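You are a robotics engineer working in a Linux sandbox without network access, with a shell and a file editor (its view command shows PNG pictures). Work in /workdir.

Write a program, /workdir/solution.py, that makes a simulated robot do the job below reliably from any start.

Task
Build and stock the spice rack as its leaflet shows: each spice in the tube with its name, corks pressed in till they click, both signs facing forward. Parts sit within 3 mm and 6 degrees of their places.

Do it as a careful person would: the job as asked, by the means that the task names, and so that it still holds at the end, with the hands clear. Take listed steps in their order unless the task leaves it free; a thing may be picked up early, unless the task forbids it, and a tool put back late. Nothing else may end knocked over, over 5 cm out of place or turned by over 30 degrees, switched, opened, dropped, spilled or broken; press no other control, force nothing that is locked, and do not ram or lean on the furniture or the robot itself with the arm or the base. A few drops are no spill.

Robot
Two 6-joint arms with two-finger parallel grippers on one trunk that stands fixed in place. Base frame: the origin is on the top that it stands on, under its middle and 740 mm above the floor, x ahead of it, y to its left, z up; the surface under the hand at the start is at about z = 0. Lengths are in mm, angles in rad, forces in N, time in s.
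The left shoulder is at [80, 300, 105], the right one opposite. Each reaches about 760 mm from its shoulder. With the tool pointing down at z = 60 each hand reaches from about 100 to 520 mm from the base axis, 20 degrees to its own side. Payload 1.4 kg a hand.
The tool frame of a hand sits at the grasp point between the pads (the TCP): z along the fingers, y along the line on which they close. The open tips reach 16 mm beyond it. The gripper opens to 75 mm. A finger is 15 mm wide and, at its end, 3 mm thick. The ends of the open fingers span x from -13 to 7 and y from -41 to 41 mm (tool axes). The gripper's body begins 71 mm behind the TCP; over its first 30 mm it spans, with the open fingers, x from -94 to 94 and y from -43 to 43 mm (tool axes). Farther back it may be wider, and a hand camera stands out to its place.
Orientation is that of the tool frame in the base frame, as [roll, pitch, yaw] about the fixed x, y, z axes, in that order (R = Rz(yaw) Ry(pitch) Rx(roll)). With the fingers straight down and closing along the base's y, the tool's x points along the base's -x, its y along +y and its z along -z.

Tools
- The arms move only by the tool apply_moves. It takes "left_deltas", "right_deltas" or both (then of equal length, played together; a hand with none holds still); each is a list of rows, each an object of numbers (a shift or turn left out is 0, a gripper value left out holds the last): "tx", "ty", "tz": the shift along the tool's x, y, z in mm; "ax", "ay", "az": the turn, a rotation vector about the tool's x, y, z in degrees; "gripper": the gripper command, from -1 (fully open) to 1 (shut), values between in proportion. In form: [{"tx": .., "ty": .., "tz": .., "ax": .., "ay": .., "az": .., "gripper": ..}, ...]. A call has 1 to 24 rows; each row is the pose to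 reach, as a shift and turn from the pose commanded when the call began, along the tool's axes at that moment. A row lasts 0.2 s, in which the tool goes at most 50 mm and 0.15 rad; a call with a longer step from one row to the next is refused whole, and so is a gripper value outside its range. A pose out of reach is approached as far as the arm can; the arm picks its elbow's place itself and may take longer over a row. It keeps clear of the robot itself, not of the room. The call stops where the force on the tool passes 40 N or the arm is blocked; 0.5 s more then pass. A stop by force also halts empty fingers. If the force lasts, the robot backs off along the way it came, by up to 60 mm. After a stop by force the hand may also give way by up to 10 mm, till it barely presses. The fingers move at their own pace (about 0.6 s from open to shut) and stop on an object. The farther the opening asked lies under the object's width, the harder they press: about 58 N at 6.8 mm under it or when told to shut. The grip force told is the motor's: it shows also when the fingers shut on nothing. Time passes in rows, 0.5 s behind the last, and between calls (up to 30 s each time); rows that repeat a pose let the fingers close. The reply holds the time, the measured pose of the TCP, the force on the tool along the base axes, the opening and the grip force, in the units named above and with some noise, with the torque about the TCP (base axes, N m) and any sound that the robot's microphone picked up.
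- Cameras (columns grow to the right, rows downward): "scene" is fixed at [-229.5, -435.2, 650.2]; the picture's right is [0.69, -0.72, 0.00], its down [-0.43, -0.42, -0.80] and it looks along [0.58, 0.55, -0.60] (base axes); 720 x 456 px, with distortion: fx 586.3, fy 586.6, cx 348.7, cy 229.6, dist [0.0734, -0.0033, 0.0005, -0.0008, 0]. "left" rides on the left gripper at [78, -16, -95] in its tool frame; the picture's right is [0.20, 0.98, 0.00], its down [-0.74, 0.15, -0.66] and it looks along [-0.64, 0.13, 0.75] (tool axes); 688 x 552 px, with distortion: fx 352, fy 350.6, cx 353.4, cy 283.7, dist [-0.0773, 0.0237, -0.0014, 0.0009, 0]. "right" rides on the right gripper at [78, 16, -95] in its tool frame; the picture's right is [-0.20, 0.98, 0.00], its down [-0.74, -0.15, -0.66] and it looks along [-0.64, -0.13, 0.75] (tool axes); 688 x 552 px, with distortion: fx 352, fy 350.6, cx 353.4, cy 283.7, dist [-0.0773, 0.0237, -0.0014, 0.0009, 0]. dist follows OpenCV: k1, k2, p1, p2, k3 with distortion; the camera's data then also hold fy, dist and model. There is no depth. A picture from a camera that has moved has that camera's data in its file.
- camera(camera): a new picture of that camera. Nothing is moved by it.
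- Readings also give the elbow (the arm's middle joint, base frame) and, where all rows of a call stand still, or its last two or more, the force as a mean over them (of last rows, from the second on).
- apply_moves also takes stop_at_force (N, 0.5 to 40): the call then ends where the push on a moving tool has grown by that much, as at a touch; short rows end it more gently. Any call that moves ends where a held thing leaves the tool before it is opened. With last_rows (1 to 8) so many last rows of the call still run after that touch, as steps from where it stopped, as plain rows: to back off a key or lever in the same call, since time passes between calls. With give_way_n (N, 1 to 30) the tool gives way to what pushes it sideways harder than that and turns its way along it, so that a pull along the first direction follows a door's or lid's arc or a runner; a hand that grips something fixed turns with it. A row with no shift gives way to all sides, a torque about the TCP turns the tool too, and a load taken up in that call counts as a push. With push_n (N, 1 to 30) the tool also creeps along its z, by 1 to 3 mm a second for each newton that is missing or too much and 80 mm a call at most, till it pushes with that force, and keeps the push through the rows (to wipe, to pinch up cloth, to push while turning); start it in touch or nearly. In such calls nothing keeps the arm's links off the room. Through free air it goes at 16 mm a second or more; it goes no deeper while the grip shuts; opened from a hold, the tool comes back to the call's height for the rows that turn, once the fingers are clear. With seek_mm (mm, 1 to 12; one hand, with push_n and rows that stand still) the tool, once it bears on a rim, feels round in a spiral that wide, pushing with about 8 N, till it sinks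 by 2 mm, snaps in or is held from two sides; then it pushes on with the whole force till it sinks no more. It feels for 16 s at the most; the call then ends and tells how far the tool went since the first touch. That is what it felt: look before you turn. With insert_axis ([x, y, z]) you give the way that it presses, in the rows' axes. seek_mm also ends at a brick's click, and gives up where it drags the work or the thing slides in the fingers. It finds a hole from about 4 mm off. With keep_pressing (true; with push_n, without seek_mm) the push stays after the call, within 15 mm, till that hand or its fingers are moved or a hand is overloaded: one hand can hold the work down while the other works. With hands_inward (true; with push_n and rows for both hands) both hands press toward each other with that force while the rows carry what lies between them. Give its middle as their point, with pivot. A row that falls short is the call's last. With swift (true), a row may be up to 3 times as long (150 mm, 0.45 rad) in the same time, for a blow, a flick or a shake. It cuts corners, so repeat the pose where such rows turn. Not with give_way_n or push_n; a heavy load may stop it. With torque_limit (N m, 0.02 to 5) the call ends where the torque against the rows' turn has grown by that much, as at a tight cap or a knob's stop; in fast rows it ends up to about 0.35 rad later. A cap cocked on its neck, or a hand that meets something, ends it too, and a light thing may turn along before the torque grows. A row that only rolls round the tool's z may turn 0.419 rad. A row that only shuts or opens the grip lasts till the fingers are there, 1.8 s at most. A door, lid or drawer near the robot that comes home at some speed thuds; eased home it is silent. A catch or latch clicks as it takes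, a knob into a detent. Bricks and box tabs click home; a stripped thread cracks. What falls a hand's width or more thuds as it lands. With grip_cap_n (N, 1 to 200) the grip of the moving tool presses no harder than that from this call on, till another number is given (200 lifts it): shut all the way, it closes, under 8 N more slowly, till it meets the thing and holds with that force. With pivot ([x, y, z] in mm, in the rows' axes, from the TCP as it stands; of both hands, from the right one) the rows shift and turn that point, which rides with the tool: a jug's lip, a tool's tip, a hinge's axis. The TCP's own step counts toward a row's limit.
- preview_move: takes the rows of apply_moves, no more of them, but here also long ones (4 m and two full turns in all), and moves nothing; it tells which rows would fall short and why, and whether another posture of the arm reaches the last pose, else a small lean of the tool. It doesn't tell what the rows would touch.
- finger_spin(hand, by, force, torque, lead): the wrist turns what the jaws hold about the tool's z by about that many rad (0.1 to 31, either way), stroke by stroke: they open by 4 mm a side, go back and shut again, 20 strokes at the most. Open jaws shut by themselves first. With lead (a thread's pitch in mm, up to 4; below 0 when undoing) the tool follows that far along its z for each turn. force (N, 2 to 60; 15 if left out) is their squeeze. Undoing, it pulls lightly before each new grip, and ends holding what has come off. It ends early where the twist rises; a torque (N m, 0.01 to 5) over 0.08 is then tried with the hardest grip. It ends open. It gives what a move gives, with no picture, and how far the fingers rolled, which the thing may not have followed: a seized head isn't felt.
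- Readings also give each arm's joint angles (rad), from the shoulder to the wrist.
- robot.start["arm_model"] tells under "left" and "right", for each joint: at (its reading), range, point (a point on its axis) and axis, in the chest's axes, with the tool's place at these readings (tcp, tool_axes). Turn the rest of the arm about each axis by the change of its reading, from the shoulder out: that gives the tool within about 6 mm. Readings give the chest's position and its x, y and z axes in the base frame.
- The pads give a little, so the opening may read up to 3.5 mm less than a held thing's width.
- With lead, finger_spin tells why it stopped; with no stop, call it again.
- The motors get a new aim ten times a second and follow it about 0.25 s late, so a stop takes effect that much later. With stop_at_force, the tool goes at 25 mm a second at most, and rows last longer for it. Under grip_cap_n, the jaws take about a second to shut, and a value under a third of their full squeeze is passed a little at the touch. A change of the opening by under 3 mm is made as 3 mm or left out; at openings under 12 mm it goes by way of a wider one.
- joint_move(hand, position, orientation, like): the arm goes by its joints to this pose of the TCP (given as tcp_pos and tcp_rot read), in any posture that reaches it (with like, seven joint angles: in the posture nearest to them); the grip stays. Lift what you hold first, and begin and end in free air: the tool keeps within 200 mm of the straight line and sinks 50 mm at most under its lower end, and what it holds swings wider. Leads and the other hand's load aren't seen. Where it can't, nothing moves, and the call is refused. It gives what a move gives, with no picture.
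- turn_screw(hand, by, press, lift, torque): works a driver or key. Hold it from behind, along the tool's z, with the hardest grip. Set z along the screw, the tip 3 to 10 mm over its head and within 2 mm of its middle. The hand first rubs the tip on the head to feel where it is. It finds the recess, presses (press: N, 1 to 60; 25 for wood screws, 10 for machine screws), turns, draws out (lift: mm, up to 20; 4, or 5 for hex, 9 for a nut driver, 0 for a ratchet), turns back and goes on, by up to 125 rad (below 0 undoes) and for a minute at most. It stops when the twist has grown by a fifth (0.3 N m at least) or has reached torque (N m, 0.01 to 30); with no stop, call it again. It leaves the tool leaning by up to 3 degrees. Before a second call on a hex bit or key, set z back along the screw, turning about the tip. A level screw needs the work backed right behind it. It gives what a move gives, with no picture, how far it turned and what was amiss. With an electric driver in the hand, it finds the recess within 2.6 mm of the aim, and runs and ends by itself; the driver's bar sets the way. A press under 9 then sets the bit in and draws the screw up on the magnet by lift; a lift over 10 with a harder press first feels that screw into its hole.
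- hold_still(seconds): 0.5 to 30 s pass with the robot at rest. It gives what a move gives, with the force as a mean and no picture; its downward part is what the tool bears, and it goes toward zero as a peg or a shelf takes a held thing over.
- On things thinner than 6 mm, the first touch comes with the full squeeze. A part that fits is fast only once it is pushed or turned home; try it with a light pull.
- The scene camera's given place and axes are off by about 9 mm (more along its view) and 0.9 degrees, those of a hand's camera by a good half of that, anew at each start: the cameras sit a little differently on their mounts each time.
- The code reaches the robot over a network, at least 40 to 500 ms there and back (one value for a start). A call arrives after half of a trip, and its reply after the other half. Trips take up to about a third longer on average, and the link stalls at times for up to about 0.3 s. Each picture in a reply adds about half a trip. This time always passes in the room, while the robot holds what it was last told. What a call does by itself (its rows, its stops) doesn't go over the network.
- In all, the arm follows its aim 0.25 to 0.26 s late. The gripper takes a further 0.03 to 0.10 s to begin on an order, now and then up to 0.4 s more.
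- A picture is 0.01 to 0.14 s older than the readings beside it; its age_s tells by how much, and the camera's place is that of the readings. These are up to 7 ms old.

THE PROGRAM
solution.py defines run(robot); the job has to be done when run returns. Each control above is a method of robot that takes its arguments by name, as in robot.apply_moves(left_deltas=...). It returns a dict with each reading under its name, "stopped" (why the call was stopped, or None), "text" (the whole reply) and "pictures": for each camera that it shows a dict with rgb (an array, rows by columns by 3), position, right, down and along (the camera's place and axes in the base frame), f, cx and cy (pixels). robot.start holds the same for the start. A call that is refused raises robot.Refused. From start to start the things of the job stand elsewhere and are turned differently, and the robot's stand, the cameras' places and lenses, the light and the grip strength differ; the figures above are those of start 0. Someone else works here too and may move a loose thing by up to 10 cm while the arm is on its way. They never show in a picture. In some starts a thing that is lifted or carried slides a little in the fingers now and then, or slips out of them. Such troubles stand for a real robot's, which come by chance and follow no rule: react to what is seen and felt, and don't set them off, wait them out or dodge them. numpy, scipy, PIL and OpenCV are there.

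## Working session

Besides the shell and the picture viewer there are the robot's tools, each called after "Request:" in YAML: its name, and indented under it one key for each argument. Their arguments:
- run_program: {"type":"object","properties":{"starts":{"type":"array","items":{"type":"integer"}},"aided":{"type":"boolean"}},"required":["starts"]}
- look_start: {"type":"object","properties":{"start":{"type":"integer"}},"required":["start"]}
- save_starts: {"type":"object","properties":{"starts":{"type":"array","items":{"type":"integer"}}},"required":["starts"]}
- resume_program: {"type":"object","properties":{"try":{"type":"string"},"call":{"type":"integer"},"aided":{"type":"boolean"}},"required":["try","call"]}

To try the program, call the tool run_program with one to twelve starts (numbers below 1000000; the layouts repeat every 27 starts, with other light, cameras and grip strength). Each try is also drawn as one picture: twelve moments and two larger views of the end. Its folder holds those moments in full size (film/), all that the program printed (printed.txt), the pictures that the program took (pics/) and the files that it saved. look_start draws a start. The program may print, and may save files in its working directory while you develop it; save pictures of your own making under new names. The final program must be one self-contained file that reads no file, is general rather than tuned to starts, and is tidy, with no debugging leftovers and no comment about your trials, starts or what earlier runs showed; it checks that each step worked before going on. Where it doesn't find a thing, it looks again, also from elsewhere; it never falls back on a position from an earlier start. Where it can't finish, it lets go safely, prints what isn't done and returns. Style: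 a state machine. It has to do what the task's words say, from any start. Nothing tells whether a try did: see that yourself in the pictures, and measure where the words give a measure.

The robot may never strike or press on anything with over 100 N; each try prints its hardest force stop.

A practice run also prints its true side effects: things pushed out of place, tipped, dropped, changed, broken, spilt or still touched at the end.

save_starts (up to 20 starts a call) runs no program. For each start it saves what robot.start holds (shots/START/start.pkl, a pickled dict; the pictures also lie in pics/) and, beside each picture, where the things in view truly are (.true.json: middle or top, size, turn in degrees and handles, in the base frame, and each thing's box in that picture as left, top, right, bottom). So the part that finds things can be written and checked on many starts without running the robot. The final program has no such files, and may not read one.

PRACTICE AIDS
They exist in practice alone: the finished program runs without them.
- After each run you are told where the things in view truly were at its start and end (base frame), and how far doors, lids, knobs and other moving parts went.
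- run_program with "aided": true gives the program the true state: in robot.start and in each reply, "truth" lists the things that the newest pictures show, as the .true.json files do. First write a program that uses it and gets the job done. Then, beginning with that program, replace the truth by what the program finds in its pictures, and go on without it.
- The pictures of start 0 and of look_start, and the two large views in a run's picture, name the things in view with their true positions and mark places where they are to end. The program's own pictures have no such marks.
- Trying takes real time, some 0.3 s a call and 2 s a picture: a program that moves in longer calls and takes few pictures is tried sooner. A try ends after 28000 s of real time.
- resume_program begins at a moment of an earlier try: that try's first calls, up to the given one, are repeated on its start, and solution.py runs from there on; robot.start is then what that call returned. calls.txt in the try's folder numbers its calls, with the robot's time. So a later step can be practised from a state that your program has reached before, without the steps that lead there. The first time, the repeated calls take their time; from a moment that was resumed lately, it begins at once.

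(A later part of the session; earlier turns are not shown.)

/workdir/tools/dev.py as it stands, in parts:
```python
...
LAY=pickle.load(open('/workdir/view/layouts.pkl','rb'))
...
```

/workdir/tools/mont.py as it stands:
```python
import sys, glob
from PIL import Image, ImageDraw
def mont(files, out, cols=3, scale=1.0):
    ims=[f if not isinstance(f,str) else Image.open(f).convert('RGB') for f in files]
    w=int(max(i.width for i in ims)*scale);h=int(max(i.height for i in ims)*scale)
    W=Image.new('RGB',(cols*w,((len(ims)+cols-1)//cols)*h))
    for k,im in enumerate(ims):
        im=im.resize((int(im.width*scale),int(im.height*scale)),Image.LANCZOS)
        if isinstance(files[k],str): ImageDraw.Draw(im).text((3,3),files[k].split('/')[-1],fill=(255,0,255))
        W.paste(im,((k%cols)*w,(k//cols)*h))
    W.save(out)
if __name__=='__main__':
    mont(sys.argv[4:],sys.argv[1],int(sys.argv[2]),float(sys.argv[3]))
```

```bash
cd /workdir; cat lib/80_plan.py src/head.py src/s1.py src/e3.py
```

```text
# ---------------------------------------------------------------------------------------------
# Planning
# ---------------------------------------------------------------------------------------------

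ROOMY = 25.0
LINK_RADIUS = 38.0
HOVER = 7.0
RELEASE_PLAY = 6.0
AWKWARD = 9.0
JOINT_LEVER = np.array([450, 400, 400, 300, 300, 150])


def fixtures():
    """The feet of the arms and the post between them."""
    feet = [Thing("arm foot", Shape([cylinder(90, 0, 150), box(72, 200, 0, 20)]), pose(None, shoulder(hand) * [1, 1, 0]))
            for hand in SIDE]
    return feet + [Thing("post", Shape([cylinder(120, 0, 40), cylinder(80, 0, 400)]), pose(None, -12 * X))]


def clearance(points, things, limit=ROOMY):
    """How near the points come to the things, up to a limit."""
    low, high = points.min(0), points.max(0)
    for thing in things:
        middle = thing.middle()
        if math.dist(middle, np.minimum(np.maximum(middle, low), high)) < thing.shape.radius + limit:
            limit = min(limit, thing.shape.distance((points - thing.T[:3, 3]) @ thing.T[:3, :3]).min())
    return limit


class Posture:
    """Where an arm's hand, its links and its load are at given joint angles."""

    def __init__(self, arm, q, gap, load=None):
        self.q = q
        self.T = arm.calibration.tool(q)
        self.hand = apply(self.T, hand_cloud(arm.hand, round(gap)))
        self.points = self.hand if load is None else np.vstack([self.hand, apply(self.T, load)])
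        self.joints = np.array([frame[:3, 3] for frame in links(arm.hand, q)[:5]])
        self.lowest = self.points[:, 2].min()

    def clearance(self, things):
        """How near they come to the things and to the table, which the fingertips may nearly touch."""
        bones = np.vstack([np.linspace(*self.joints[2:4], 9), self.joints[4]])
        table = min(self.lowest + 8, self.hand[2 * len(FINGER_PIECES[0]):, 2].min(), bones[:, 2].min() - LINK_RADIUS)
        return min(clearance(self.points, things), clearance(bones, things, ROOMY + LINK_RADIUS) - LINK_RADIUS, table)

    def berth(self):
        """How near the hand and its load come to the axes of their own arm's foot and upper link."""
        foot, start, elbow = self.joints[:3]
        share = np.clip((self.points - start) @ (elbow - start) / UPPER_ARM ** 2, 0, 1)
        upper = norm(self.points - start - share[:, None] * (elbow - start)).min()
        return min(upper + 15, norm((self.points - foot)[self.points[:, 2] < 150, :2]).min(initial=math.inf))


def elbow_room(q):
    """How far the joints are from their ends, and the elbow from being stretched."""
    return min(joint_room(q), q[2] - 0.45)


def stroke_cost(arm, T, way, gap, things):
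    """How awkward it is for the hand to go straight from a pose by so much; without bound if it can't."""
    ends = []
    for P in (T, shifted(T, way)):
        q = inverse(arm.hand, P)
        q = None if q is None or elbow_room(q) < -4 * DEG else arm.calibration.angles(P)
        if q is None or elbow_room(q) < 1.5 * DEG or any(np.abs(q - barred).max() < 4 * DEG for barred in arm.barred):
            return math.inf
        ends.append(q)
    clear, berth = ROOMY, math.inf
    for q in np.linspace(*ends, 2 + int(norm(way) / 25)):
        posture = Posture(arm, q, gap)
        clear, berth = min(clear, posture.clearance(things)), min(berth, posture.berth())
        if clear < 1.5 or berth < 40:
            return math.inf
    return (3 * math.exp(-min(map(elbow_room, ends)) / (3 * DEG)) + 2 * max(0.0, 1.0 - ends[0][2])
            + 0.3 * np.abs(ends[0][4:]).sum() + 8 * math.exp(-clear / 5) + max(0.0, 100 - berth) / 12)


@dataclass
class Hold:
    """An arm with a grip on a part at a pose. The part comes and goes by rise, the empty hand by way of back."""
    arm: Arm
    grip: Grip
    T: np.ndarray
    rise: float
    back: np.ndarray = None
    cost: float = math.inf

    @property
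    def tool(self):
        return self.T @ self.grip.tool

    def key_poses(self):
        return self.tool, shifted(self.tool, self.rise * Z), shifted(self.tool, self.back)

    def rate(self, opening, things):
        """Chooses the empty hand's way and sets the cost."""
        lift = stroke_cost(self.arm, self.tool, self.rise * Z, self.grip.width, things)
        for n, way in enumerate(self.grip.exits):
            back = self.tool[:3, :3] @ way
            if self.cost > lift + 0.5 * n and back[2] > -5:
                cost = max(lift, stroke_cost(self.arm, self.tool, back, opening, things)) + 0.2 * n
                if cost < self.cost:
                    self.cost, self.back = cost, back


class Site:
    """A pose at which a part is taken or, given a rise, left. It knows the best hold for each arm and grip."""

    def __init__(self, part, T, things, rise=None):
        self.T, self.things = T, things
        self.placing = rise is not None
        self.rise = rise if self.placing else self.way_out(part.shape)
        self.poses = part.kind.alike(T)
        self.holds = {}

    def way_out(self, shape):
        """How far a part has to be lifted to be free of what is around it."""
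        heights = range(20, 130, 6)
        return next((h for h in heights if clearance(apply(self.T, shape.cloud) + h * Z, self.things) > 6), heights[0])

    def hold(self, arm, grip):
        if (arm, grip) not in self.holds:
            holds = [Hold(arm, grip, T, self.rise) for T in self.poses]
            for hold in holds:
                hold.rate(grip.width + 2 * RELEASE_PLAY if self.placing else grip.opening, self.things)
            self.holds[arm, grip] = min(holds, key=lambda hold: hold.cost)
        return self.holds[arm, grip]


@dataclass
class Leg:
    """One trip of a part in one grip."""
    pick: Hold
    place: Hold
    cost: float


def best_leg(start, end, pairs):
    """The best of the arms and grips to go from one site to another, or None."""
    best = None
    for arm, grip in sorted(pairs, key=lambda pair: pair[1].cost):
        bound = best.cost if best else math.inf
        cost = grip.cost
        for site in (start, end):
            if cost < bound:
                cost += site.hold(arm, grip).cost
        if cost < bound:
            best = Leg(start.hold(arm, grip), end.hold(arm, grip), cost)
    return best


def stations(part, things, rests):
    """Free sites on the table where a part can be put down, the roomier ones mostly first."""
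    rng = np.random.default_rng(0)
    found = []
    for x, y in grid(range(140, 420, 28), range(-380, 620, 28)):
        if 170 < min(math.dist((x, y), shoulder(hand)[:2]) for hand in SIDE) < 420:
            T = pose(rot_z(rng.uniform(0, 2 * math.pi)), (x, y, 0)) @ rests[rng.integers(len(rests))]
            room = clearance(apply(T, part.shape.cloud), things, 60)
            if room > 14:
                found.append((room + rng.uniform(0, 25), T))
    return [Site(part, T, things, 20) for _, T in sorted(found, key=lambda f: -f[0])]


def grip_families(arms, kind):
    """Sets of arms and grips that can follow one another. A part that can't stand alone stays between the fingers."""
    if kind.rests:
        return [list(itertools.product(arms, kind.grips))]
    return [[(arm, grip) for grip in kind.grips if side * grip.tool[1, 1] > 0] for arm in arms for side in (-1, 1)]


def trip_cost(legs):
    return sum(leg.cost for leg in legs) + 2 * (len(legs) - 1)


def plan_trip(arms, part, start, end, things):
    """The legs that take a part from one site to another, by way of the table if need be; or None."""
    direct = best_leg(start, end, itertools.product(arms, part.kind.grips))
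    if direct and direct.cost < AWKWARD:
        return [direct]
    trips = [[direct]] if direct else []
    spots = stations(part, things, part.kind.rests or STANDING)[:90]
    for pairs in grip_families(arms, part.kind):
        firsts, lasts = ([pair for pair in pairs if site.hold(*pair).cost < math.inf] for site in (start, end))
        reached, leading = [], []
        for n, station in enumerate(spots if firsts and lasts else ()):
            first, last = best_leg(start, station, firsts), best_leg(station, end, lasts)
            reached += [(first, station)] if first else []
            leading += [(last, station)] if last else []
            trips += [[first, last]] if first and last else []
            if trips and n >= max(10, 8 * min(map(trip_cost, trips)) - 70):
                break
        for (first, one), (last, other) in itertools.product(reached[:6], leading[:6]) if not trips else ():
            middle = best_leg(one, other, pairs)
            trips += [[first, middle, last]] if middle else []
    return min(trips, key=trip_cost, default=None)


def raised(arm, q):
    """Joint angles at which the hand is higher than at q, nearer to its arm and leaning more."""
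    T = arm.calibration.tool(q)
    out = rot_z(q[0]) @ X
    for up, back, lean in grid([25, 60, 110, 170], [-60, 0, 40, 100], [0, 14, 35]):
        yield arm.calibration.angles(pose(turn(np.cross(out, Z) * lean * DEG) @ T[:3, :3], T[:3, 3] + up * Z - back * out))


def overhead(arm, a, b):
    """Joint angles high over the table on the way from a to b."""
    for share, out, height, tilt in grid([0, 0.5, 1], [220, 300], [220, 300], [30, 55]):
        q = (a + share * (b - a)) / DEG
        yield arm.calibration.angles(polar_pose(arm.hand, q[0], out, height, tilt, q[5]))


def route(arm, goal, things, load=None):
    """Joint angles to go through, ending at the goal; or None. The way is as high and as roomy as can be had."""
    ends = [Posture(arm, q, arm.gap, load) for q in (arm.q, goal)]
    tight = [(end.clearance(things), end.berth()) for end in ends]

    def free(q, room, floor):
        """Near its ends, the way may be as tight as they are."""
        posture = Posture(arm, q, arm.gap, load)
        berth = 95
        for end, (end_room, end_berth) in zip(ends, tight):
            away = posture.T[:3, 3] - end.T[:3, 3]
            room = min(room, end_room - 2 + 0.15 * norm(away))
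            floor = min(floor, end.lowest - 4 + 0.4 * norm(away[:2]))
            berth = min(berth, end_berth - 4 + 0.1 * norm(away))
        return posture.lowest >= floor and posture.berth() >= berth and posture.clearance(things) >= room

    def length(a, b):
        return np.abs(b - a) @ JOINT_LEVER

    def open_between(a, b, *needs):
        n = math.ceil(length(a, b) / 25)
        return all(free(a + (b - a) * k / n, *needs) for k in sorted(range(1, n), key=lambda k: k % 4))

    vias = [q for q in (*raised(arm, arm.q), *raised(arm, goal), *overhead(arm, arm.q, goal))
            if q is not None and elbow_room(q) > 2 * DEG]
    for needs in ((20, 115), (20, 0), (9, 0), (4, 0)):
        nodes = [arm.q, goal] + [q for q in vias if free(q, *needs)]
        queue, done = [(0.0, 0.0, [0])], set()
        for _ in range(500):
            while queue and queue[0][2][-1] in done:
                heapq.heappop(queue)
            if not queue:
                break
            _, cost, way = heapq.heappop(queue)
            here = nodes[way[-1]]
            if len(way) > 1 and not open_between(nodes[way[-2]], here, *needs):
                continue
            if way[-1] == 1:
                return [nodes[n] for n in way[1:]]
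            done.add(way[-1])
            for n, there in enumerate(nodes):
                so_far = cost + length(here, there) + 60
                heapq.heappush(queue, (so_far + 1.3 * length(there, goal) + 60 * (n != 1), so_far, way + [n]))
    return None


import pickle, time, os, traceback
LOG=[]
class Rec:
    def __init__(s,r): s.r=r; s.start=r.start; s.Refused=r.Refused
    def __getattr__(s,n):
        def f(**k):
            try: o=getattr(s.r,n)(**k)
            except s.Refused as e:
                LOG.append((n,k,{'refused':str(e)}));raise
            LOG.append((n,k,{**o,'pictures':{c:{**p,'rgb':cv2.imencode('.png',np.ascontiguousarray(p['rgb'],np.uint8))[1]} for c,p in o.get('pictures',{}).items()}})); return o
        return f
def P(*a): print(*[np.round(x,1) if isinstance(x,(np.ndarray,float,np.floating)) else x for x in a])
def err(T,G): return np.r_[T[:3,3]-G[:3,3],np.degrees(turn_vector(T[:3,:3]@G[:3,:3].T))]
SURVEY = {
 'left': [(85, 280, 200, 20, -90, 35), (80, 260, 200, 15, 10, 20), (45, 330, 210, 15, 80, 15), (25, 240, 200, 15, 0, 0), (45, 220, 240, 30, -100, 10), (10, 310, 240, 25, -110, 25), (-5, 300, 210, 15, -40, 15), (-5, 200, 210, 18, 20, -15), (-30, 220, 200, 15, -20, 0), (-25, 320, 210, 25, -110, 35), (-45, 240, 220, 25, -110, 15), (-55, 260, 200, 15, -10, 10), (-40, 340, 200, 20, 40, -15), (-65, 170, 240, 35, 110, 0)],
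 'right': [(-5, 240, 200, 15, -90, -5), (5, 300, 210, 15, -30, 15), (10, 210, 200, 15, 20, -15), (35, 220, 200, 15, -10, 0), (30, 230, 220, 30, 90, -25), (40, 330, 220, 25, 110, -35), (60, 270, 220, 35, 110, -35), (55, 260, 200, 15, 10, -10), (45, 340, 200, 20, -40, 15), (65, 170, 240, 35, -110, 0)]}
def run(robot):
    robot=Rec(robot);arms=[Arm(robot,h) for h in SIDE]
    for a in arms:
        T=a.T;out=rot_z(a.q[0])@X
        a.follow([a.angles(pose(turn(np.cross(out,Z)*t*DEG)@T[:3,:3],T[:3,3]+z*Z-b*out)) for z,t,b in [(20,1,0),(45,6,0),(70,12,8),(95,18,25),(110,22,45)]],.6);a.anchor()
        a.follow([inverse(a.hand,polar_pose(a.hand,25*SIDE[a.hand],250,300,65))]);s=a.find_camera()
        a.follow([inverse(a.hand,polar_pose(a.hand,50*SIDE[a.hand],220,260,35))])
    for a in arms:
        for p in SURVEY[a.hand]:
            a.follow([inverse(a.hand,polar_pose(a.hand,*p))]);a.snapshot()
        a.follow([inverse(a.hand,polar_pose(a.hand,50*SIDE[a.hand],220,260,35))])
    pickle.dump((robot.start,LOG),open('log.pkl','wb'))
def travel(arm,T,things,load=None):
    way=route(arm,arm.angles(T),things,load)
    if way is None: raise Trouble('no route')
    s=arm.follow([q+arm.bias for q in way],0.8)
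    if s: P('travel',s)
def previews(robot):
    a=Arm(robot,'left');h='left';T=a.T;out=rot_z(a.q[0])@X
    a.slide(pose(turn(np.cross(out,Z)*20*DEG)@T[:3,:3],T[:3,3]+100*Z-40*out));a.anchor()
    rng=np.random.default_rng(0)
    while len(REC)<260:
        q=inverse(h,polar_pose(h,rng.uniform(-120,100),rng.uniform(50,230),rng.uniform(15,130),rng.uniform(-35,40),rng.uniform(-110,110),rng.uniform(-25,25)))
        if q is None or joint_room(q)<2*DEG: continue
        try: r=robot.preview_move(left_deltas=a.rows(np.linspace(a.aim,q,7)[1:]));REC.append((q,r['text']))
        except robot.Refused as e: REC.append((q,'REFUSED '+str(e)))
    print(r.keys())
def job(robot):
    if 'start23' in os.getcwd(): return previews(robot)
    D=pickle.loads(base64.b64decode(DATA))
    key=min(D,key=lambda k:norm(D[k]['id']-robot.start['pictures']['scene']['position']));D=D[key]
    arms=[Arm(robot,h) for h in SIDE]
    for a in arms: a.calibration.__dict__.update(D[a.hand])
    parts=kit();base=Part('base',BASE_KIND);base.T=D['base']
    for p,T in zip(parts,D['parts']): p.T=T
    fixed=fixtures()+[Thing('card stand',CARD_STAND,D['stands'][0]),Thing('filling stand',FILLING_STAND,D['stands'][1])]+[Thing('leaflet',Shape([Solid(c,h,False)],[]),T) for c,h,T in D['leaf']]+[base]
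    for a in arms:
        T=a.T;out=rot_z(a.q[0])@X
        a.slide(pose(turn(np.cross(out,Z)*20*DEG)@T[:3,:3],T[:3,3]+100*Z-40*out),.6);a.anchor()
        a.follow([a.angles(polar_pose(a.hand,50*SIDE[a.hand],220,260,35))])
    last=None
    for part in parts:
        if part.name not in TODO: continue
        oth=fixed+[q for q in parts if q is not part]
        plan=plan_move(arms,part,base.T@part.seat,oth)
        if plan is None: P(part.name,'NO PLAN');continue
        arm,g=plan.arm,plan.grip;P('==',part.name,arm.hand,round(math.degrees(math.acos(-g.tool[2,2]))),len(LOG))
        if last and last is not arm: travel(last,polar_pose(last.hand,50*SIDE[last.hand],220,260,35),oth+[part])
        last=arm;sym=inv(base.T@part.seat)@plan.goal
        arm.open_to(g.opening);travel(arm,shifted(plan.start@g.tool,APPROACH*Z),oth+[part])
        p=shot(arm,part.name+' pre')
        T,f=locate([p],part.shape,plan.start,np.array([3,3,.7,.7*DEG,.7*DEG,0 if part.shape.round else 1.5*DEG]),oth,(8,4));mark(p,part.shape,T,oth,(0,255,0))
        G=T@g.tool;arm.slide(shifted(G,APPROACH*Z));arm.slide(shifted(G,3*Z));arm.settle(G,tolerance=1.0)
        cap=10 if part.kind is PRICE_KIND else 200
        arm.open_to(0,grip_cap_n=cap);arm.play([arm.aim]*2);held=inv(arm.T)@T;gap=arm.gap
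        held[1,3]-=(held@g.tool)[1,3]
        s=arm.slide(shifted(G,APPROACH*Z),.15)
        if s or arm.gap<g.width-4: P('lift',s,arm.gap);return
        p=shot(arm,part.name+' lift');tool=p.T@inv(arm.calibration.mount);hs=np.array([2.5,.6,2.5,.7*DEG,3*DEG,.7*DEG])
        T,f1=locate([p],part.shape,tool@held,hs,[],(6,3),tool);mark(p,part.shape,T,[],(0,255,0));P('seen',round(f.support,2),'gap',gap,'in hand',round(f1.support,2),err(inv(tool)@T,held));held=inv(tool)@T
        goal=base.T@part.seat@sym;hover=shifted(goal,(part.kind.entry+HOVER)*Z)
        travel(arm,hover@inv(held),oth,apply(held,part.shape.cloud))
        def look(tag):
            nonlocal held,goal
            p=shot(arm,part.name+' '+tag);tool=p.T@inv(arm.calibration.mount)
            T,f=locate([p],part.shape,tool@held,hs,[],(6,3),tool);mark(p,part.shape,T,[],(0,255,0));d=err(inv(tool)@T,held);held=inv(tool)@T;part.T=T
            B,f2=locate([p],BASE,base.T,np.array([2,2,1,.3*DEG,.3*DEG,.5*DEG]),parts,(6,3));mark(p,BASE,B,parts,(0,255,255));goal=B@part.seat@sym
            P(' ',tag,round(f.support,2),d,'base',round(f2.support,2),'off',np.r_[(inv(B)@T)[:3,3]-part.seat[:3,3],err(inv(B)@T,part.seat@sym)[3:]]);base.T=B
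        look('hover');e=part.kind.entry;tip=held[:3,3]
        if part.kind.push:
            for k in range(4):
                arm.settle(shifted(goal,(e+3)*Z)@inv(held),tip);a=err(arm.T@held,goal)[:3]
                arm.ease(shifted(goal,(e-5)*Z)@inv(held),16);b=err(arm.T@held,goal)[:3];P('  try',a,b,'F',arm.push(tip))
                if b[2]<e-2.5: break
                look('stuck')
            else: return
            if part.kind is TUBE_KIND:
                arm.slide(shifted(goal,19*Z)@inv(held),.1);arm.ease(shifted(goal,9*Z)@inv(held),16);P('  socket',err(arm.T@held,goal)[:3],arm.push(tip))
            arm.ease(shifted(goal,-2*Z)@inv(held),12);P('  down',err(arm.T@held,goal)[:3],arm.push(tip))
            for F in (6,12,20,28):
                if F>part.kind.push+4: break
                G=arm.T;arm.ease(G,10,.6,-F*Z,tip);P('  press',F,err(arm.T@held,goal),arm.push(tip),tail(LOG[-1][2]))
            arm.ease(arm.T,8,.6);look('seated')
        else:
            arm.settle(shifted(goal,(e+3)*Z)@inv(held),tip);s=arm.slide(goal@inv(held),.15);P('down',err(arm.T@held,goal),s)
        arm.open_to(min(OPEN,g.width+12));t=tail(LOG[-1][2]);part.T=base.T@part.seat
        arm.slide(shifted(arm.T,(APPROACH if part.kind is not PRICE_KIND else 20)*Z),.15)
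        p=shot(arm,part.name+' after');T,f=locate([p],part.shape,part.T,np.array([1.5,1.5,3,1*DEG,1*DEG,0]),[base]+[q for q in parts if q is not part],(6,3));mark(p,part.shape,T,[],(0,255,0));P('  after',round(f.support,2),err(T,part.T),t)
```

```bash
cd /workdir; cat tools/dev.py tools/plans.py tools/hdr.py tools/find1.py tools/find2.py; cat tools/py tools/par
```

```text
import sys,pickle,glob,time,warnings,os
sys.path.insert(0,'/workdir/tools')
from lib_all import *
import lib_all
from PIL import Image
from mont import mont
np.set_printoptions(precision=2,suppress=True,linewidth=170)
def load(run): return pickle.load(open(f'/workdir/runs/{run}/log.pkl','rb'))
def tcp(r,h): return pose(Rotation.from_euler('xyz',r[h+'_tcp_rot']).as_matrix(), r[h+'_tcp_pos'])
def shots(run):
    out=[];last=None
    for tag,r in load(run):
        if 'left_tcp_pos' in r: last=r
        for c,p in r['pictures'].items(): out.append((c,p,last,r))
    return out
def truth(run):
    d={}
    for tag,r in load(run):
        for t in r.get('truth',[]) or []: d[(t['name'],tuple(t['centre']))]=t
    return list(d.values())
RUNS=sorted((r.split('/')[-1] for r in glob.glob('/workdir/runs/006_*')),key=lambda r:int(r.split('start')[1]))
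def calibrated(run,verbose=False):
    S=shots(run);cal={}
    f=f'/workdir/runs/{run}/cal.pkl'
    if os.path.exists(f) and not verbose:
        cal,b,Ts=pickle.load(open(f,'rb'))
        b.pictures=[Picture(s[1],cal[s[0]],s[2][s[0]+'_finger_gap']) for s in S[9:] if s[0]!='scene']
        for p,T in zip(b.pictures,Ts): p.T=T
        return cal,b
    for h in SIDE:
        M=[untwist(inv(tcp(s[2],h))@told_pose(s[1])) for s in S if s[0]==h];cal[h]=Calibration(h,twist(np.mean(M,0)))
        t=time.time();sup=fit_mount(cal[h],[Picture(s[1],cal[h],s[2][h+'_finger_gap']) for s in S[3:9] if s[0]==h])
        if verbose>1: print(run,h,'%.2f %.1fs'%(sup,time.time()-t),untwist(inv(cal[h].told_mount)@cal[h].mount)*[1,1,1,57.3,57.3,57.3])
    P=[Picture(s[1],cal[s[0]],s[2][s[0]+'_finger_gap']) for s in S[9:] if s[0]!='scene']
    t=time.time();b=Bundle(P);t1=time.time();b.solve((30,20,10,6,3,2,1,.7));b.mark_table();b.solve((3,1.5,.7))
    from types import SimpleNamespace as NS
    flats=[]
    for name,shape in (('rack base',BASE),('top rail',RAIL)):
        T=true_pose([t for t in things(run) if t['name']==name][0]);sp=np.array([5,5,3,.5*DEG,.5*DEG,1*DEG])
        V=[view_of(p,shape,T,sp) for p in P];V=[v for v in V if len(v[1])>100];x=search_edges(V,6,(8,4,4),200)*sp
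        flats.append(NS(shape=shape,T=slid(T,x[[0,1,5]])))
    b.solve((3,3,2,2,1.5,1,1,.7,.7,.7),flats)
    if verbose:
        pts=b.points[b.sure()];tb=pts[(abs(pts[:,2])<7)&(pts[:,1]>330)]
        print('  %.1f+%.1fs'%(t1-t,time.time()-t1),len(b.points),len(pts),'inl %.2f'%(b.miss<1).mean(),'min/pic',np.sort(np.bincount(b.seen_in,b.miss<1))[:3],'nudge %.2f'%b.x[30:].std(),'table',len(tb),np.percentile(tb[:,2],[25,50,75]) if len(tb) else 0)
        for k in (0,1): print('    ',(b.x[15*k:15*k+15]*ARM_SPREAD*([57.3]*6+[1]*6+[57.3]*3)).round(1))
    b.pictures=None;pickle.dump((cal,b,[p.T for p in P]),open(f,'wb'));b.pictures=P
    return cal,b
LAY=pickle.load(open('/workdir/view/layouts.pkl','rb'))
def things(run):
    d={}
    for t in LAY[int(run.split('start')[1])%27]+truth(run):
        if 'size' in t: d[(t['name'],tuple(t['centre']))]=t
    return list(d.values())
def virtual(p,c,size,n=400):
    z=unit(c-p.T[:3,3]);x=unit(np.cross(z,Z));y=np.cross(z,x)
    g=np.linspace(-size,size,n);P=c+g[None,:,None]*x+g[:,None,None]*y
    uv=p.project(P).astype(np.float32);im=cv2.remap(p.rgb,uv[...,0],uv[...,1],cv2.INTER_CUBIC)
    def to(Q):
        d=Q-p.T[:3,3];d=d/(d@z)[...,None]*norm(c-p.T[:3,3]);return np.stack([d@x,d@y],-1)/size*(n-1)/2+(n-1)/2
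    return im,to
def true_pose(t):
    return pose(rot_z(t['yaw']*DEG),[t['centre'][0],t['centre'][1],t['foot_top_z'][0]])
def view_of(p,shape,T,spread):
    e=shape.outline(apply(inv(T),p.T[:3,3]));e=e[p.shows(p.project(apply(T,e[:,:3])))]
    C=inv(p.T)@T
    return p,e,lambda x:C@twist(x*spread)
def draw(im,uv,col=(0,255,0),k=1):
    for u,v in uv: cv2.circle(im,(int(round(((u+.5)*k-.5)*16)),int(round(((v+.5)*k-.5)*16))),12,col,-1,cv2.LINE_AA,4)
def ang(r,h='left'):
    q=np.array(r[h+'_joint angles']);sg=-SIDE[h];return np.array([sg*q[0],q[1],q[3],q[4],sg*(q[5]-math.pi/2),sg*q[6]])
def rectify(p,F,ext,res):
    xs=np.arange(ext[0],ext[1],res);ys=np.arange(ext[3],ext[2],-res);P=apply(F,np.stack([*np.meshgrid(xs,ys),np.zeros((len(ys),len(xs)))],-1))
    uv=p.project(P).astype(np.float32);im=cv2.remap(p.rgb,uv[...,0],uv[...,1],cv2.INTER_CUBIC).astype(np.float32);im[~p.shows(uv)]=np.nan;return im
def ruled(im,ext,res,step=10):
    im=np.nan_to_num(im).astype(np.uint8).copy()
    for x in np.arange(np.ceil(ext[0]/step)*step,ext[1],step):
        u=int(round((x-ext[0])/res));cv2.putText(im,'%d'%x,(u-8,12),0,0.35,(0,0,255))
        for y in np.arange(np.ceil(ext[2]/step)*step,ext[3],step):
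            v=int(round((ext[3]-y)/res));cv2.circle(im,(u,v),1,(0,255,255),-1)
            if x<ext[0]+step: cv2.putText(im,'%d'%y,(2,v+3),0,0.35,(0,0,255))
    return Image.fromarray(im)
warnings.simplefilter('ignore')
from types import SimpleNamespace as NS
NAMES={'rack base':'rack base','rack upright':'upright','top rail':'rail','red-labelled tube':'red tube','blue-labelled tube':'blue tube','green-labelled tube':'green tube','long cinnamon bark':'cinnamon','vanilla pod bundle':'vanilla','lemongrass stalk':'lemongrass','cork stopper':'cork','header sign':'header sign','price sign':'price sign'}
def is_named(p,t): return t['name'] in NAMES and (p.name.startswith('cork') if t['name']=='cork stopper' else p.name.endswith(NAMES[t['name']]) and not p.name.startswith('cork'))
def world_from_truth(th):
    parts=kit()
    for t in th:
        for p in parts:
            if p.T is None and is_named(p,t): p.T=true_pose(t);break
    P={p.name:p for p in parts};st=[]
    st.append(Thing('card stand',CARD_STAND,P['header sign'].T@pose(None,(0,-69,-5))))
    for n,y in (('vanilla',0),('cinnamon',-90)):
        if P[n].T is not None: st.append(Thing('filling stand',FILLING_STAND,P[n].T@pose(None,(-30,y,-5))));break
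    return parts[0],parts[1:],st
class FakeRobot:
    def __init__(self,s): self.start=pickle.load(open(f'/workdir/shots/{s}/start.pkl','rb'))
def leaflets_for(s):
    run=f'006_start{s}'
    if run in RUNS:
        cal,b=calibrated(run);base,parts,st=world_from_truth(things(run));return find_leaflets(b.points[b.sure()],[t for t in [base]+parts+st if t.T is not None])
    base=[t for t in LAY[s] if t['name']=='rack base'][0]
    R=np.c_[-Y,[.866,0,-.5],[.5,0,.866]]
    return [Thing('leaflet',Shape([box(1400,12,0,330,0,5)],[]),pose(R,[max(base['centre'][0]+95,480),100,0]))]
def layout(s):
    rb=FakeRobot(s);arms=[Arm(rb,h) for h in SIDE];base,parts,st=world_from_truth(things(f'006_start{s}') if f'006_start{s}' in RUNS else LAY[s])
    if base.T[1,0]>0: base.T=base.T@pose(rot_z(math.pi))
    return arms,base,parts,fixtures()+st+leaflets_for(s)+[base]
def unpack(o):
    return {**o,'pictures':{c:{**p,'rgb':cv2.imdecode(p['rgb'],1)} for c,p in o.get('pictures',{}).items()}}
SURV={int(r.split('start')[1])%27:r.split('/')[-1] for r in glob.glob('/workdir/runs/006_*')+glob.glob('/workdir/runs/011_*')+glob.glob('/workdir/runs/012_*')}
def raw_survey(s):
    """arms with mounts, survey pictures (uncalibrated), truth"""
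    run=SURV[s];arms={h:Arm(FakeRobot(s),h) for h in SIDE};tr=list(LAY[s])
    if run[:3]=='006':
        S=[(x[0],x[1],x[2]) for x in shots(run)[3:] if x[0]!='scene'];tr+=truth(run)
    else:
        S=[];last=None
        for n,k,o in load(run)[1]:
            if 'left_tcp_pos' in o: last=o
            if n=='camera': S.append((k['camera'],unpack(o)['pictures'][k['camera']],last));tr+=o.get('truth',[])
    for h,a in arms.items():
        F=[x for x in S if x[0]==h][:3]
        a.calibration=Calibration(h,twist(np.mean([untwist(inv(tcp(x[2],h))@told_pose(x[1])) for x in F],0)))
        a.sup=fit_mount(a.calibration,[Picture(x[1],a.calibration,x[2][h+'_finger_gap']) for x in F])
    P=[Picture(x[1],arms[x[0]].calibration,x[2][x[0]+'_finger_gap']) for x in S[6:]]
    return list(arms.values()),P,list({(t['name'],tuple(t['centre'])):t for t in tr if 'size' in t}.values())
def slim(P):
    for p in P: p.strength={};p.clear=None;p.smooth=None
def fat(P):
    for p in P: p.smooth=cv2.GaussianBlur(p.rgb.astype(np.float32),(0,0),.8)
def surveyed(s):
    arms,P,B,tr,pts=pickle.load(open(f'/workdir/view/sv{s}.pkl','rb'));fat(P)
    N=Bench()
    for a,b in zip(N.parts+[N.card_stand,N.filling_stand],B): a.T=b
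    N.scenery+=find_leaflets(pts,N.things())
    return arms,P,N,tr
def off(p,tr,T=None):
    T=p.T if T is None else T
    c=[true_pose(t) for t in tr if is_named(p,t)]
    if T is None or not c: return np.full(3,np.nan)
    return min((T[:3,3]-x[:3,3] for x in c),key=norm)
def layout2(s):
    arms,P,B,tr=surveyed(s);f=f'/workdir/view/cl{s}.pkl'
    for a in arms: a.barred=[];a.calibration=Calibration(a.hand,np.eye(4))
    base,parts,st=world_from_truth(tr)
    for p,q in zip(B.parts,[base]+parts):
        if p.step in (4,6): p.T=q.T
    if not os.path.exists(f):
        B.map_clutter(Overview(P,TABLE_LOW,TABLE_HIGH));pickle.dump(B.clutter,open(f,'wb'))
    B.clutter=pickle.load(open(f,'rb'))
    return arms,P,B,tr
def why(arm,T,way,gap,things):
    qs=[arm.calibration.angles(P) for P in (T,shifted(T,way))]
    if any(q is None for q in qs): return 'reach'
    r=np.min([np.minimum(q-JOINT_LOW,JOINT_HIGH-q) for q in qs],0)/DEG
    if r.min()<1.5: return 'j%d:%d'%(r.argmin()+1,r.min())
    if min(q[2] for q in qs)<.48: return 'stretch'
    Ps=[Posture(arm,q,gap) for q in np.linspace(*qs,4)]
    if min(p.berth() for p in Ps)<40: return 'berth'
    c=min((min(p.clearance([t]) for p in Ps),t.name[:6]) for t in things);return '%s:%.0f'%c[::-1]
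def diag(arm,part,site):
    for g in part.kind.grips:
        for T in site.poses:
            G=T@g.tool;w=why(arm,G,site.rise*Z,g.width,site.things)
            if w[0]!='j' and w!='reach': print(' ',g.tool[:3,3].round(),g.tool[:3,2].round(1),g.tool[:3,1].round(),'%.1f'%g.cost,w,[(e.round()[[0,2]].tolist(),why(arm,G,G[:3,:3]@e,g.width+12,site.things)) for e in g.exits])
from dev import *
def tl(h): return '%s%d'%(h.arm.hand[0],round(math.degrees(math.acos(-h.tool[2,2]))))
for s in map(int,sys.argv[1:]):
    arms,P,B,tr=layout2(s);o='';t0=time.time();base=B.base
    if base.T[1,0]>0: base.T=base.T@pose(rot_z(math.pi))
    for p in B.parts[1:]:
        goal=shifted(base.T@p.seat,p.kind.drop*Z)
        if p.T is None: p.T=base.T@p.seat;continue
        for oth in (B.obstacles(p),B.things(p)):
            t1=time.time()
            a=Site(p,p.T,oth);b=Site(p,goal,[t for t in oth if t is not p.host or t.kind is not TUBE_KIND],p.kind.entry-p.kind.drop+HOVER)
            legs=plan_trip(arms,p,a,b,oth)
            if not legs: o+=' %s:NONE(%d,%d;%d,%d)'%(p.name[:5],*p.T[:2,3],*(sum(h.cost<1e9 for h in x.holds.values()) for x in (a,b)));continue
            elif len(legs)>1 or legs[0].cost>(8 if p.step==7 else 6): o+=' %s:'%p.name[:5]+'+'.join('%s(%.1f,%.1f)'%(tl(l.pick),l.pick.cost,l.place.cost) for l in legs)+'[%.0fs]'%(time.time()-t1)
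            break
        p.T=base.T@p.seat
    print(s,'%.0fs'%(time.time()-t0),o,flush=True)
from dev import *
for s in map(int,sys.argv[1:]):
    if s in SURV: arms,P,B,tr=layout2(s)
    else:
        arms,base,parts,fixed=layout(s);B=Bench();B.scenery=fixed[:-1]
        for p,q in zip(B.parts,[base]+parts): p.T=q.T
    base=B.base;B0=base.T;p=B.parts[-1];o='%d yaw%d'%(s,np.degrees(math.atan2(B0[1,0],B0[0,0])))
    for dx in (0,-30):
      o+='\n%d   dx%d'%(s,dx)
      for dy in (-24,-16,-8,0,8,16,24,32):
        base.T=shifted(B0@pose(rot_z(dy*DEG)),dx*X)
        for q in B.parts[1:-1]: q.T=base.T@q.seat
        oth=B.things(p);a=Site(p,p.T,oth);b=Site(p,base.T@p.seat,oth,19);pairs=list(itertools.product(arms[:1],p.kind.grips))
        l=best_leg(a,b,pairs);m=min(b.hold(*x).cost+x[1].cost for x in pairs)
        o+=' %4.1f/%4.1f'%(l.cost if l else 99,min(m,99))
    print(o,flush=True)
from dev import *
for s in map(int,sys.argv[1:]):
    if s not in SURV: continue
    t0=time.time();arms,P,tr=raw_survey(s);b=Bundle(P);b.solve((30,20,10,6,3,2,1,.7));b.mark_table();b.solve((3,1.5,.7));t1=time.time()
    B=Bench();B.find_flat_things(Overview(P,TABLE_LOW,TABLE_HIGH));t2=time.time();fl=[B.base,B.part('top rail'),B.card_stand,B.filling_stand]
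    o='%d m%.2f/%.2f '%(s,arms[0].sup,arms[1].sup)+' '.join('%s'%(max(t.info,key=lambda x:x[0]*x[1]),)+'%.2f'%sorted(a*c for a,c in t.info)[-2] for t in fl)
    b.solve((3,3,2,2,1.5,1,1,.7,.7,.7),[t for t in fl if t.T is not None]);B.orient_base(P);B.find_stocked_parts(P);t3=time.time()
    o+=' lab%s yaw%d'%(np.array(B.base.info),np.degrees(math.atan2(B.base.T[1,0],B.base.T[0,0])))
    o+=' err '+' '.join('%.0f'%norm(off(p,tr)) for p in B.parts if p.T is not None)+' sup '+' '.join('%d'%(100*p.info.support) for p in B.parts[1:] if isinstance(getattr(p,'info',0),Sighting))
    print(o,'%.0f %.0f %.0f'%(t1-t0,t2-t1,t3-t2),flush=True)
    slim(P)
    for a in arms: a.robot=None
    pickle.dump((arms,P,[t.T for t in B.parts+[B.card_stand,B.filling_stand]],tr,b.points[b.sure()]),open(f'view/sv{s}.pkl','wb'))
from dev import *
for s in map(int,sys.argv[1:]):
    arms,P,B,tr=surveyed(s);t0=time.time();O=Overview(P,TABLE_LOW,TABLE_HIGH);o='%d'%s
    S=B.sightings(O,TUBE_KIND,STANDING,7);tubes=B.step(4)
    def hit(x,ps): return any(norm(off(p,tr,x.T))<9 for p in ps)
    o+=' T '+' '.join(('*' if hit(x,tubes) else '')+'%d'%(100*x.support) for x in S[:5])
    B.assign(tubes,S[:3]);o+=' e'+','.join('%.0f'%norm(off(p,tr)) for p in tubes)+' dt%.2f'%max(norm(p.tint-p.info.tint) for p in tubes)
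    S=B.sightings(O,CORK_KIND,STANDING,14);c=B.step(6)
    o+=' C '+' '.join(('*' if hit(x,c) else '')+'%d(%d,%d)'%(100*x.support,*(100*(x.tint-c[0].tint))) for i,x in enumerate(S) if i<5 or hit(x,c))
    print(o,'%.0fs'%(time.time()-t0),flush=True)
#!/bin/bash
/workdir/tools/build.sh; OMP_NUM_THREADS=1 OPENBLAS_NUM_THREADS=1 PYTHONDONTWRITEBYTECODE=1 PYTHONPATH=$PYTHONPATH:/workdir/tools exec python "$@"
#!/bin/bash
# par script args... : splits args over two processes
s=$1; shift; A=(); B=(); i=0
for a in "$@"; do if ((i++%2)); then B+=($a); else A+=($a); fi; done
/workdir/tools/build.sh
export OMP_NUM_THREADS=1 OPENBLAS_NUM_THREADS=1 PYTHONDONTWRITEBYTECODE=1 PYTHONPATH=$PYTHONPATH:/workdir/tools
python $s ${A[@]} > /tmp/a.txt 2>&1 & python $s ${B[@]} > /tmp/b.txt 2>&1; wait; sort -s -n -k1,1 /tmp/a.txt /tmp/b.txt
```

View /workdir/start0/pics/000_scene.png

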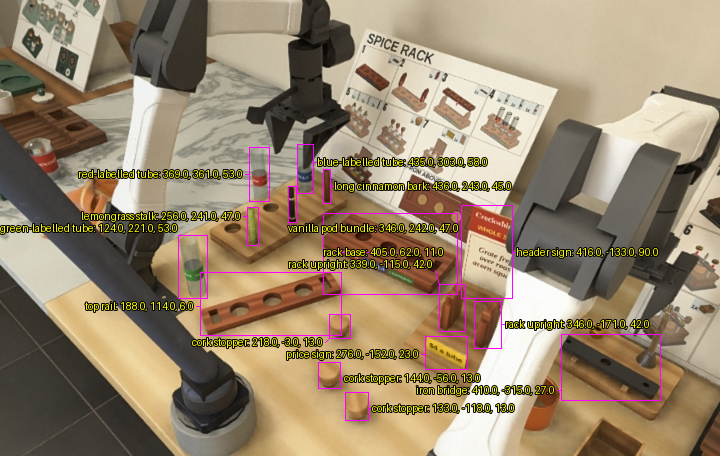

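```bash
cd /workdir; ls runs/010_start2 runs/010_start2/film; cat runs/010_start2/printed.txt | head -120; tools/py - <<E
from dev import *
for s in range(27):
    L=LAY[s]
    def c(n): return [tuple(int(v) for v in t['centre'][:2])+((int(t.get('yaw',0)),) if n in('rack base','top rail','header sign') else ()) for t in L if t['name']==n]
    print(s,'base',c('rack base'),'rail',c('top rail'),'hdr',c('header sign'),'van',c('vanilla pod bundle'),'corks',c('cork stopper'))
E
```

```text
runs/010_start2:
calls.txt
film
film.png
log.pkl
pics
printed.txt
rec.pkl
s00_upright1pre.png
s01_upright1lift.png
s02_upright1hover.png
s03_upright1seated.png
s04_upright1after.png
s05_upright2pre.png
s06_upright2lift.png
s07_upright2hover.png
s08_upright2seated.png
s09_upright2after.png
s10_railpre.png
s11_raillift.png
s12_railhover.png
s13_railseated.png
s14_railafter.png
s15_redtubepre.png
s16_redtubelift.png
s17_redtubehover.png
s18_redtubeseated.png
s19_redtubeafter.png
s20_cinnamonpre.png
s21_cinnamonlift.png
s22_cinnamonhover.png
s23_cinnamonafter.png
s24_cork1pre.png
s25_cork1lift.png
s26_cork1hover.png
s27_cork1seated.png
s28_cork1after.png
s29_headersignpre.png
s30_headersignlift.png
s31_headersignhover.png
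s32_headersignseated.png
s33_headersignafter.png
s34_pricesignpre.png
s35_pricesignlift.png
s36_pricesignhover.png
s37_pricesignstuck.png
s38_pricesignseated.png
s39_pricesignafter.png
solution.py

runs/010_start2/film:
00_0s.png
01_27s.png
02_52s.png
03_74s.png
04_97s.png
05_133s.png
06_190s.png
07_236s.png
08_294s.png
09_373s.png
10_467s.png
11_578s.png
== upright 1 left 28 6
seen 0.7 gap 10.9 in hand 0.7 [-0.6  0.4 -0.5 -0.2  0.   0. ]
  hover 0.6 [ 0.9 -0.  -1.2  0.1  1.1  0. ] base 0.8 off [ 1.4 -3.4 18.  -1.   0.2  0.1]
  try [-1.2  0.2 13.4] [ 0.2 -0.2  6.4] F [ 0.1  0.1 -0.2]
  down [ 0.7 -0.   0.1] [ 0.6  0.  -1.4]
  press 6 [-0.3 -1.3 -0.7 -0.4 -0.   0. ] [-0.   0.3 -5.7] 
  press 12 [-1.9 -2.6 -1.5 -0.7  0.3 -0.2] [  0.1   0.2 -11.9] 
  seated 0.6 [-1.2  0.2  0.4  0.1 -0.7  0. ] base 0.8 off [ 0.2  1.4  0.5  1.  -0.4 -0.1]
  after 0.6 [ 0.7  0.6 -0.8 -0.2  0.5  0. ] 
== upright 2 left 28 30
seen 0.7 gap 10.9 in hand 0.7 [-1.4  0.2 -0.4 -0.1 -0.2  0.2]
  hover 0.7 [ 0.8  0.1 -0.8 -0.2  1.2 -0.3] base 0.8 off [ 0.9 -1.8 20.8 -0.6  0.   0.3]
  try [ 0.3 -0.2 12.9] [ 0.4 -0.2  6.1] F [ 0.  0. -0.]
  down [ 0.3 -0.6  0. ] [ 0.4  0.  -0.8]
  press 6 [-1.1 -1.4 -0.9 -0.5  0.3 -0. ] [ 0.2  0.3 -5.7] 
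  press 12 [-2.1 -2.1 -2.1 -0.8  0.8 -0.1] [  0.1   0.2 -11.6] 
  seated 0.7 [ 0.4  0.  -0.2 -0.1  0.3 -0.1] base 0.8 off [ 0.5 -0.3 -0.  -0.9 -0.7  0.3]
  after 0.7 [ 0.   0.4 -0.9  0.   0.2 -0. ] 
== rail left 7 55
seen 0.8 gap 47.2 in hand 0.8 [ 1.   0.  -1.   0.2  0.3  0. ]
  hover 0.8 [ 0.6 -0.2  4.6  0.2 -0.2 -0. ] base 0.7 off [-0.8  0.2 16.7  0.  -0.2  0.5]
  try [-0.2  0.2 14.3] [-0.1 -0.6  7.8] F [ 0.2  0.1 -0.4]
  down [-0.4  0.6 -0.3] [ 0.   0.  -0.7]
  press 6 [-1.6 -1.5 -1.  -0.3 -0.1 -0.2] [ 0.   0.2 -5.7] 
  press 12 [-2.1 -1.7 -1.9 -0.5  0.1 -0.1] [  0.    0.1 -11.6] 
  seated 0.8 [-0.   0.1  0.  -0.   0.2  0. ] base 0.7 off [ 0.6 -0.8 -0.3  0.  -0.2  0.1]
  after 0.8 [-0.7 -0.7 -0.5 -0.2 -0.4  0. ] 
== red tube left 21 78
seen 0.7 gap 26.1 in hand 0.6 [ 0.3 -0.9 -3.3  0.6  0.7 -0.2]
  hover 0.8 [-0.2 -0.1  2.  -0.  -1.5  0. ] base 0.8 off [-1.1 -1.  79.4  1.2 -0.5  0.2]
  try [-0.4 -0.1 77.1] [-0.5 -0.1 69.9] F [ 0.1 -0.  -0.5]
  socket [-0.   0.3  9.2] [ 0.  -0.  -0.1]
  down [ 0.9 -0.2  2.1] [ 0.5 -0.  -2.2]
  press 6 [ 0.4 -1.1  1.4 -0.2 -0.5  0. ] [-0.1  0.1 -5.6] 
  press 12 [-1.  -2.   0.5 -0.5 -0.3 -0. ] [ -0.1   0.1 -11.6] 
  seated 0.4 [-6.3  0.5  0.9 -0.2 -3.5  0.1] base 0.7 off [ 4.   6.1  4.1  3.7 -2.1 -0.1]
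  after 0.6 [-0.3 -0.7  2.4 -0.1  0.   0. ] 
== cinnamon left 21 102
seen 0.8 gap 10.9 in hand 0.9 [-0.2  0.4  0.3 -0.1  0.4  0. ]
  hover 0.9 [-0.  -0.   0.5  0.1  0.6 -0. ] base 0.8 off [-0.00e+00 -1.60e+00  1.13e+02 -8.00e-01  1.00e-01 -2.00e-01]
down [0.  0.5 0.8 0.1 0.3 0.1] None
  after 0.0 [ 0.  0.  0. -0.  0.  0.] 
== cork 1 left 14 121
seen 0.5 gap 28.1 in hand 0.7 [-0.8  0.3 -4.9 -0.   2.2 -0. ]
  hover 0.8 [ 1.   0.1 -0.7  0.1  0.8 -0. ] base 0.6 off [ 1.2 -2.3 16.1 -0.9  0.7 -0. ]
  try [-0.1  0.1 13.2] [ 0.1 -0.2  6.1] F [ 0.1  0.1 -0.5]
  down [ 0.4 -0.6  1.6] [ 0.5  0.1 -1.8]
  press 6 [-1.5 -1.   0.9 -0.4  0.2 -0.1] [ 0.2  0.2 -5.8] 
  press 12 [-2.8 -2.7 -0.1 -1.   0.5 -0.2] [  0.    0.4 -11.6] 
  press 20 [-3.4 -1.9 -2.  -1.   1.1  0.1] [ -0.2   0.  -19.1] heard: snap
  press 28 [-5.  -1.6 -7.9 -1.2  2.2  0.4] [ -0.8   0.2 -25.1] 
  seated 0.8 [ 0.6  0.  -0.6  0.   2.8 -0. ] base 0.6 off [-0.3  0.3  0.1 -3.1  0.3  0.2]
  after 0.6 [-0.4  0.3  0.7 -0.2 -0.7  0. ] 
== header sign left 40 145
seen 0.7 gap 2.0 in hand 0.9 [-0.3  0.1  0.1  0.3 -0.3  0.3]
  hover 0.8 [-0.2  0.2 -0.  -0.1 -0.1 -0. ] base 0.2 off [-1.2  0.3 22.   0.3 -0.1  0.2]
  try [-0.4  0.3 17.1] [ 1. -0. 10.] F [ 0.1 -0.1 -0.4]
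  down [ 1.2 -0.9  2.4] [ 0.3 -0.3 -1.8]
  press 6 [ 0.1  0.2  1.4  0.1 -0.2 -0.1] [ 0.1 -0.1 -5.8] 
  press 12 [-1.5  1.2 -0.1  0.5  0.2 -0. ] [ -0.   -0.1 -11.7] 
  seated 0.8 [-2.2  0.7  0.9 -0.2 -0.8  0.2] base 0.8 off [ 2.3  0.9  3.   0.6 -0.7 -0.2]
  after 0.8 [ 0.1  0.2  1.1  0.9 -1.8 -0. ] 
== price sign right 50 169
seen 0.5 gap 59.7 in hand 0.9 [-1.4 -0.  -0.3  0.1 -1.1 -0. ]
  hover 0.9 [ 0.8  0.1 -1.1 -0.1 -0.1  0.1] base 0.8 off [ 4.7 -2.  18.2  0.8 -0.  -0.1]
  try [-0.9 -0.5 13. ] [ 0.7  0.1 11.5] F [ 0.5  0.5 -1.1]
  stuck 0.8 [-1.9  0.1  1.8 -0.  -1.5  0.1] base 0.8 off [-1.3  2.4 11.4  1.9 -0.   0.3]
  try [-0.7 -0.2 13.2] [ 2.7 -0.7  8.3] F [-0.1  0.1 -0. ]
  down [1.1 0.6 0.7] [ 0.2  0.3 -0.5]
  press 6 [-0.8  0.1 -1.5 -0.1  0.2  0. ] [ 0.2 -0.  -5.8] 
  press 12 [-1.6 -1.5 -4.7 -0.8  0.6  0.1] [  0.    0.  -11.5] 
  seated 0.7 [-0.2  0.1 -0.  -0.1 -0.3  0.2] base 0.7 off [ 0.8  1.8  0.3  0.3  0.  -0.2]
  after 0.9 [ 0.5 -0.3  1.1  0.1  0.4  0. ] 
0 base [(405, 62, -81)] rail [(188, 114, 159)] hdr [(416, -133, -82)] van [(346, 242)] corks [(218, -3), (133, -118), (144, -56)]
1 base [(396, 180, -78)] rail [(166, 106, 170)] hdr [(438, -22, -78)] van [(337, 349)] corks [(180, -38), (231, -95), (148, -173)]
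2 base [(398, 189, -75)] rail [(238, 64, -95)] hdr [(450, -24, -87)] van [(337, 349)] corks [(139, -160), (357, -184), (120, 145)]
3 base [(383, 358, -99)] rail [(227, 361, -90)] hdr [(451, 165, -90)] van [] corks [(236, 202), (218, 83), (521, 125)]
4 base [(417, 84, -84)] rail [(190, 159, 0)] hdr [(451, -135, -90)] van [(338, 273)] corks [(121, -72), (139, 0), (313, 28)]
5 base [(338, 380, -91)] rail [(232, 340, 80)] hdr [(451, 165, -90)] van [(337, 549)] corks [(186, 127), (147, 444), (208, 16)]
6 base [(376, 388, -107)] rail [(203, 378, -55)] hdr [(448, 174, -91)] van [(319, 566)] corks [(234, 122), (122, 93), (102, 172)]
7 base [(371, 58, -87)] rail [(245, 56, -92)] hdr [(425, -145, -84)] van [(348, 241)] corks [(492, -188), (148, 139), (152, -31)]
8 base [(407, 84, -100)] rail [(191, 137, -11)] hdr [(352, -135, -88)] van [(337, 249)] corks [(212, -15), (128, 7), (296, -15)]
9 base [(369, 267, -110)] rail [(172, 273, 76)] hdr [(451, 65, -90)] van [(337, 449)] corks [(160, -84), (181, 51), (249, -9)]
10 base [(398, 195, -97)] rail [(188, 112, -7)] hdr [(392, -10, -87)] van [(337, 349)] corks [(466, -19), (273, 270), (183, -48)]
11 base [(415, 267, -94)] rail [(287, 293, -88)] hdr [(435, 67, -89)] van [(337, 449)] corks [(222, 28), (110, -22), (206, 209)]
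12 base [(384, 72, -92)] rail [(251, 81, -86)] hdr [(399, -145, -101)] van [(327, 241)] corks [(178, -89), (153, 39), (169, -178)]
13 base [(353, 95, -93)] rail [(254, 84, -93)] hdr [(413, -136, -86)] van [(340, 268)] corks [(149, -151), (168, -53), (175, 39)]
14 base [(388, 279, -91)] rail [(260, 263, -70)] hdr [(451, 65, -90)] van [(326, 442)] corks [(139, 146), (211, -60), (109, 34)]
15 base [(370, 62, -88)] rail [(156, 48, -94)] hdr [(451, -135, -90)] van [(286, 234)] corks [(209, -124), (280, -23), (195, -257)]
16 base [(358, 416, -93)] rail [(130, 438, 170)] hdr [(401, 215, -90)] van [(287, 599)] corks [(174, 213), (116, 100), (132, 349)]
17 base [(394, 94, -96)] rail [(255, 84, -100)] hdr [(413, -125, -95)] van [(337, 249)] corks [(80, -100), (139, -36), (161, -187)]
18 base [(393, 361, -93)] rail [(284, 376, -88)] hdr [(442, 153, -95)] van [(337, 549)] corks [(217, 103), (164, 555), (206, 280)]
19 base [(387, 83, 82)] rail [(256, 76, -87)] hdr [(396, -131, -96)] van [(337, 249)] corks [(119, 56), (152, -69), (20, -95)]
20 base [(377, 279, -86)] rail [(250, 290, -96)] hdr [(435, 69, -97)] van [(337, 449)] corks [(353, -46), (544, 1), (130, 190)]
21 base [(370, 64, -101)] rail [(223, 21, -89)] hdr [(445, -144, -92)] van [(344, 233)] corks [(125, -153), (116, 0), (622, -121)]
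22 base [(400, 137, -86)] rail [(289, 112, -91)] hdr [(430, -107, -92)] van [(345, 289)] corks [(218, 148), (137, -198), (203, -146)]
23 base [(398, 364, -94)] rail [(156, 431, 3)] hdr [(431, 146, -100)] van [(337, 549)] corks [(221, 215), (517, 109), (190, 367)]
24 base [(383, 80, -77)] rail [(245, 67, -85)] hdr [(451, -135, -90)] van [(344, 238)] corks [(158, 61), (171, -135), (239, -142)]
25 base [(403, 73, -95)] rail [(248, 73, -98)] hdr [(451, -135, -90)] van [(343, 235)] corks [(101, 9), (245, -100), (256, -154)]
26 base [(393, 93, -104)] rail [(173, 97, -92)] hdr [(389, -108, -75)] van [(337, 249)] corks [(84, 50), (508, -192), (236, 40)]
```

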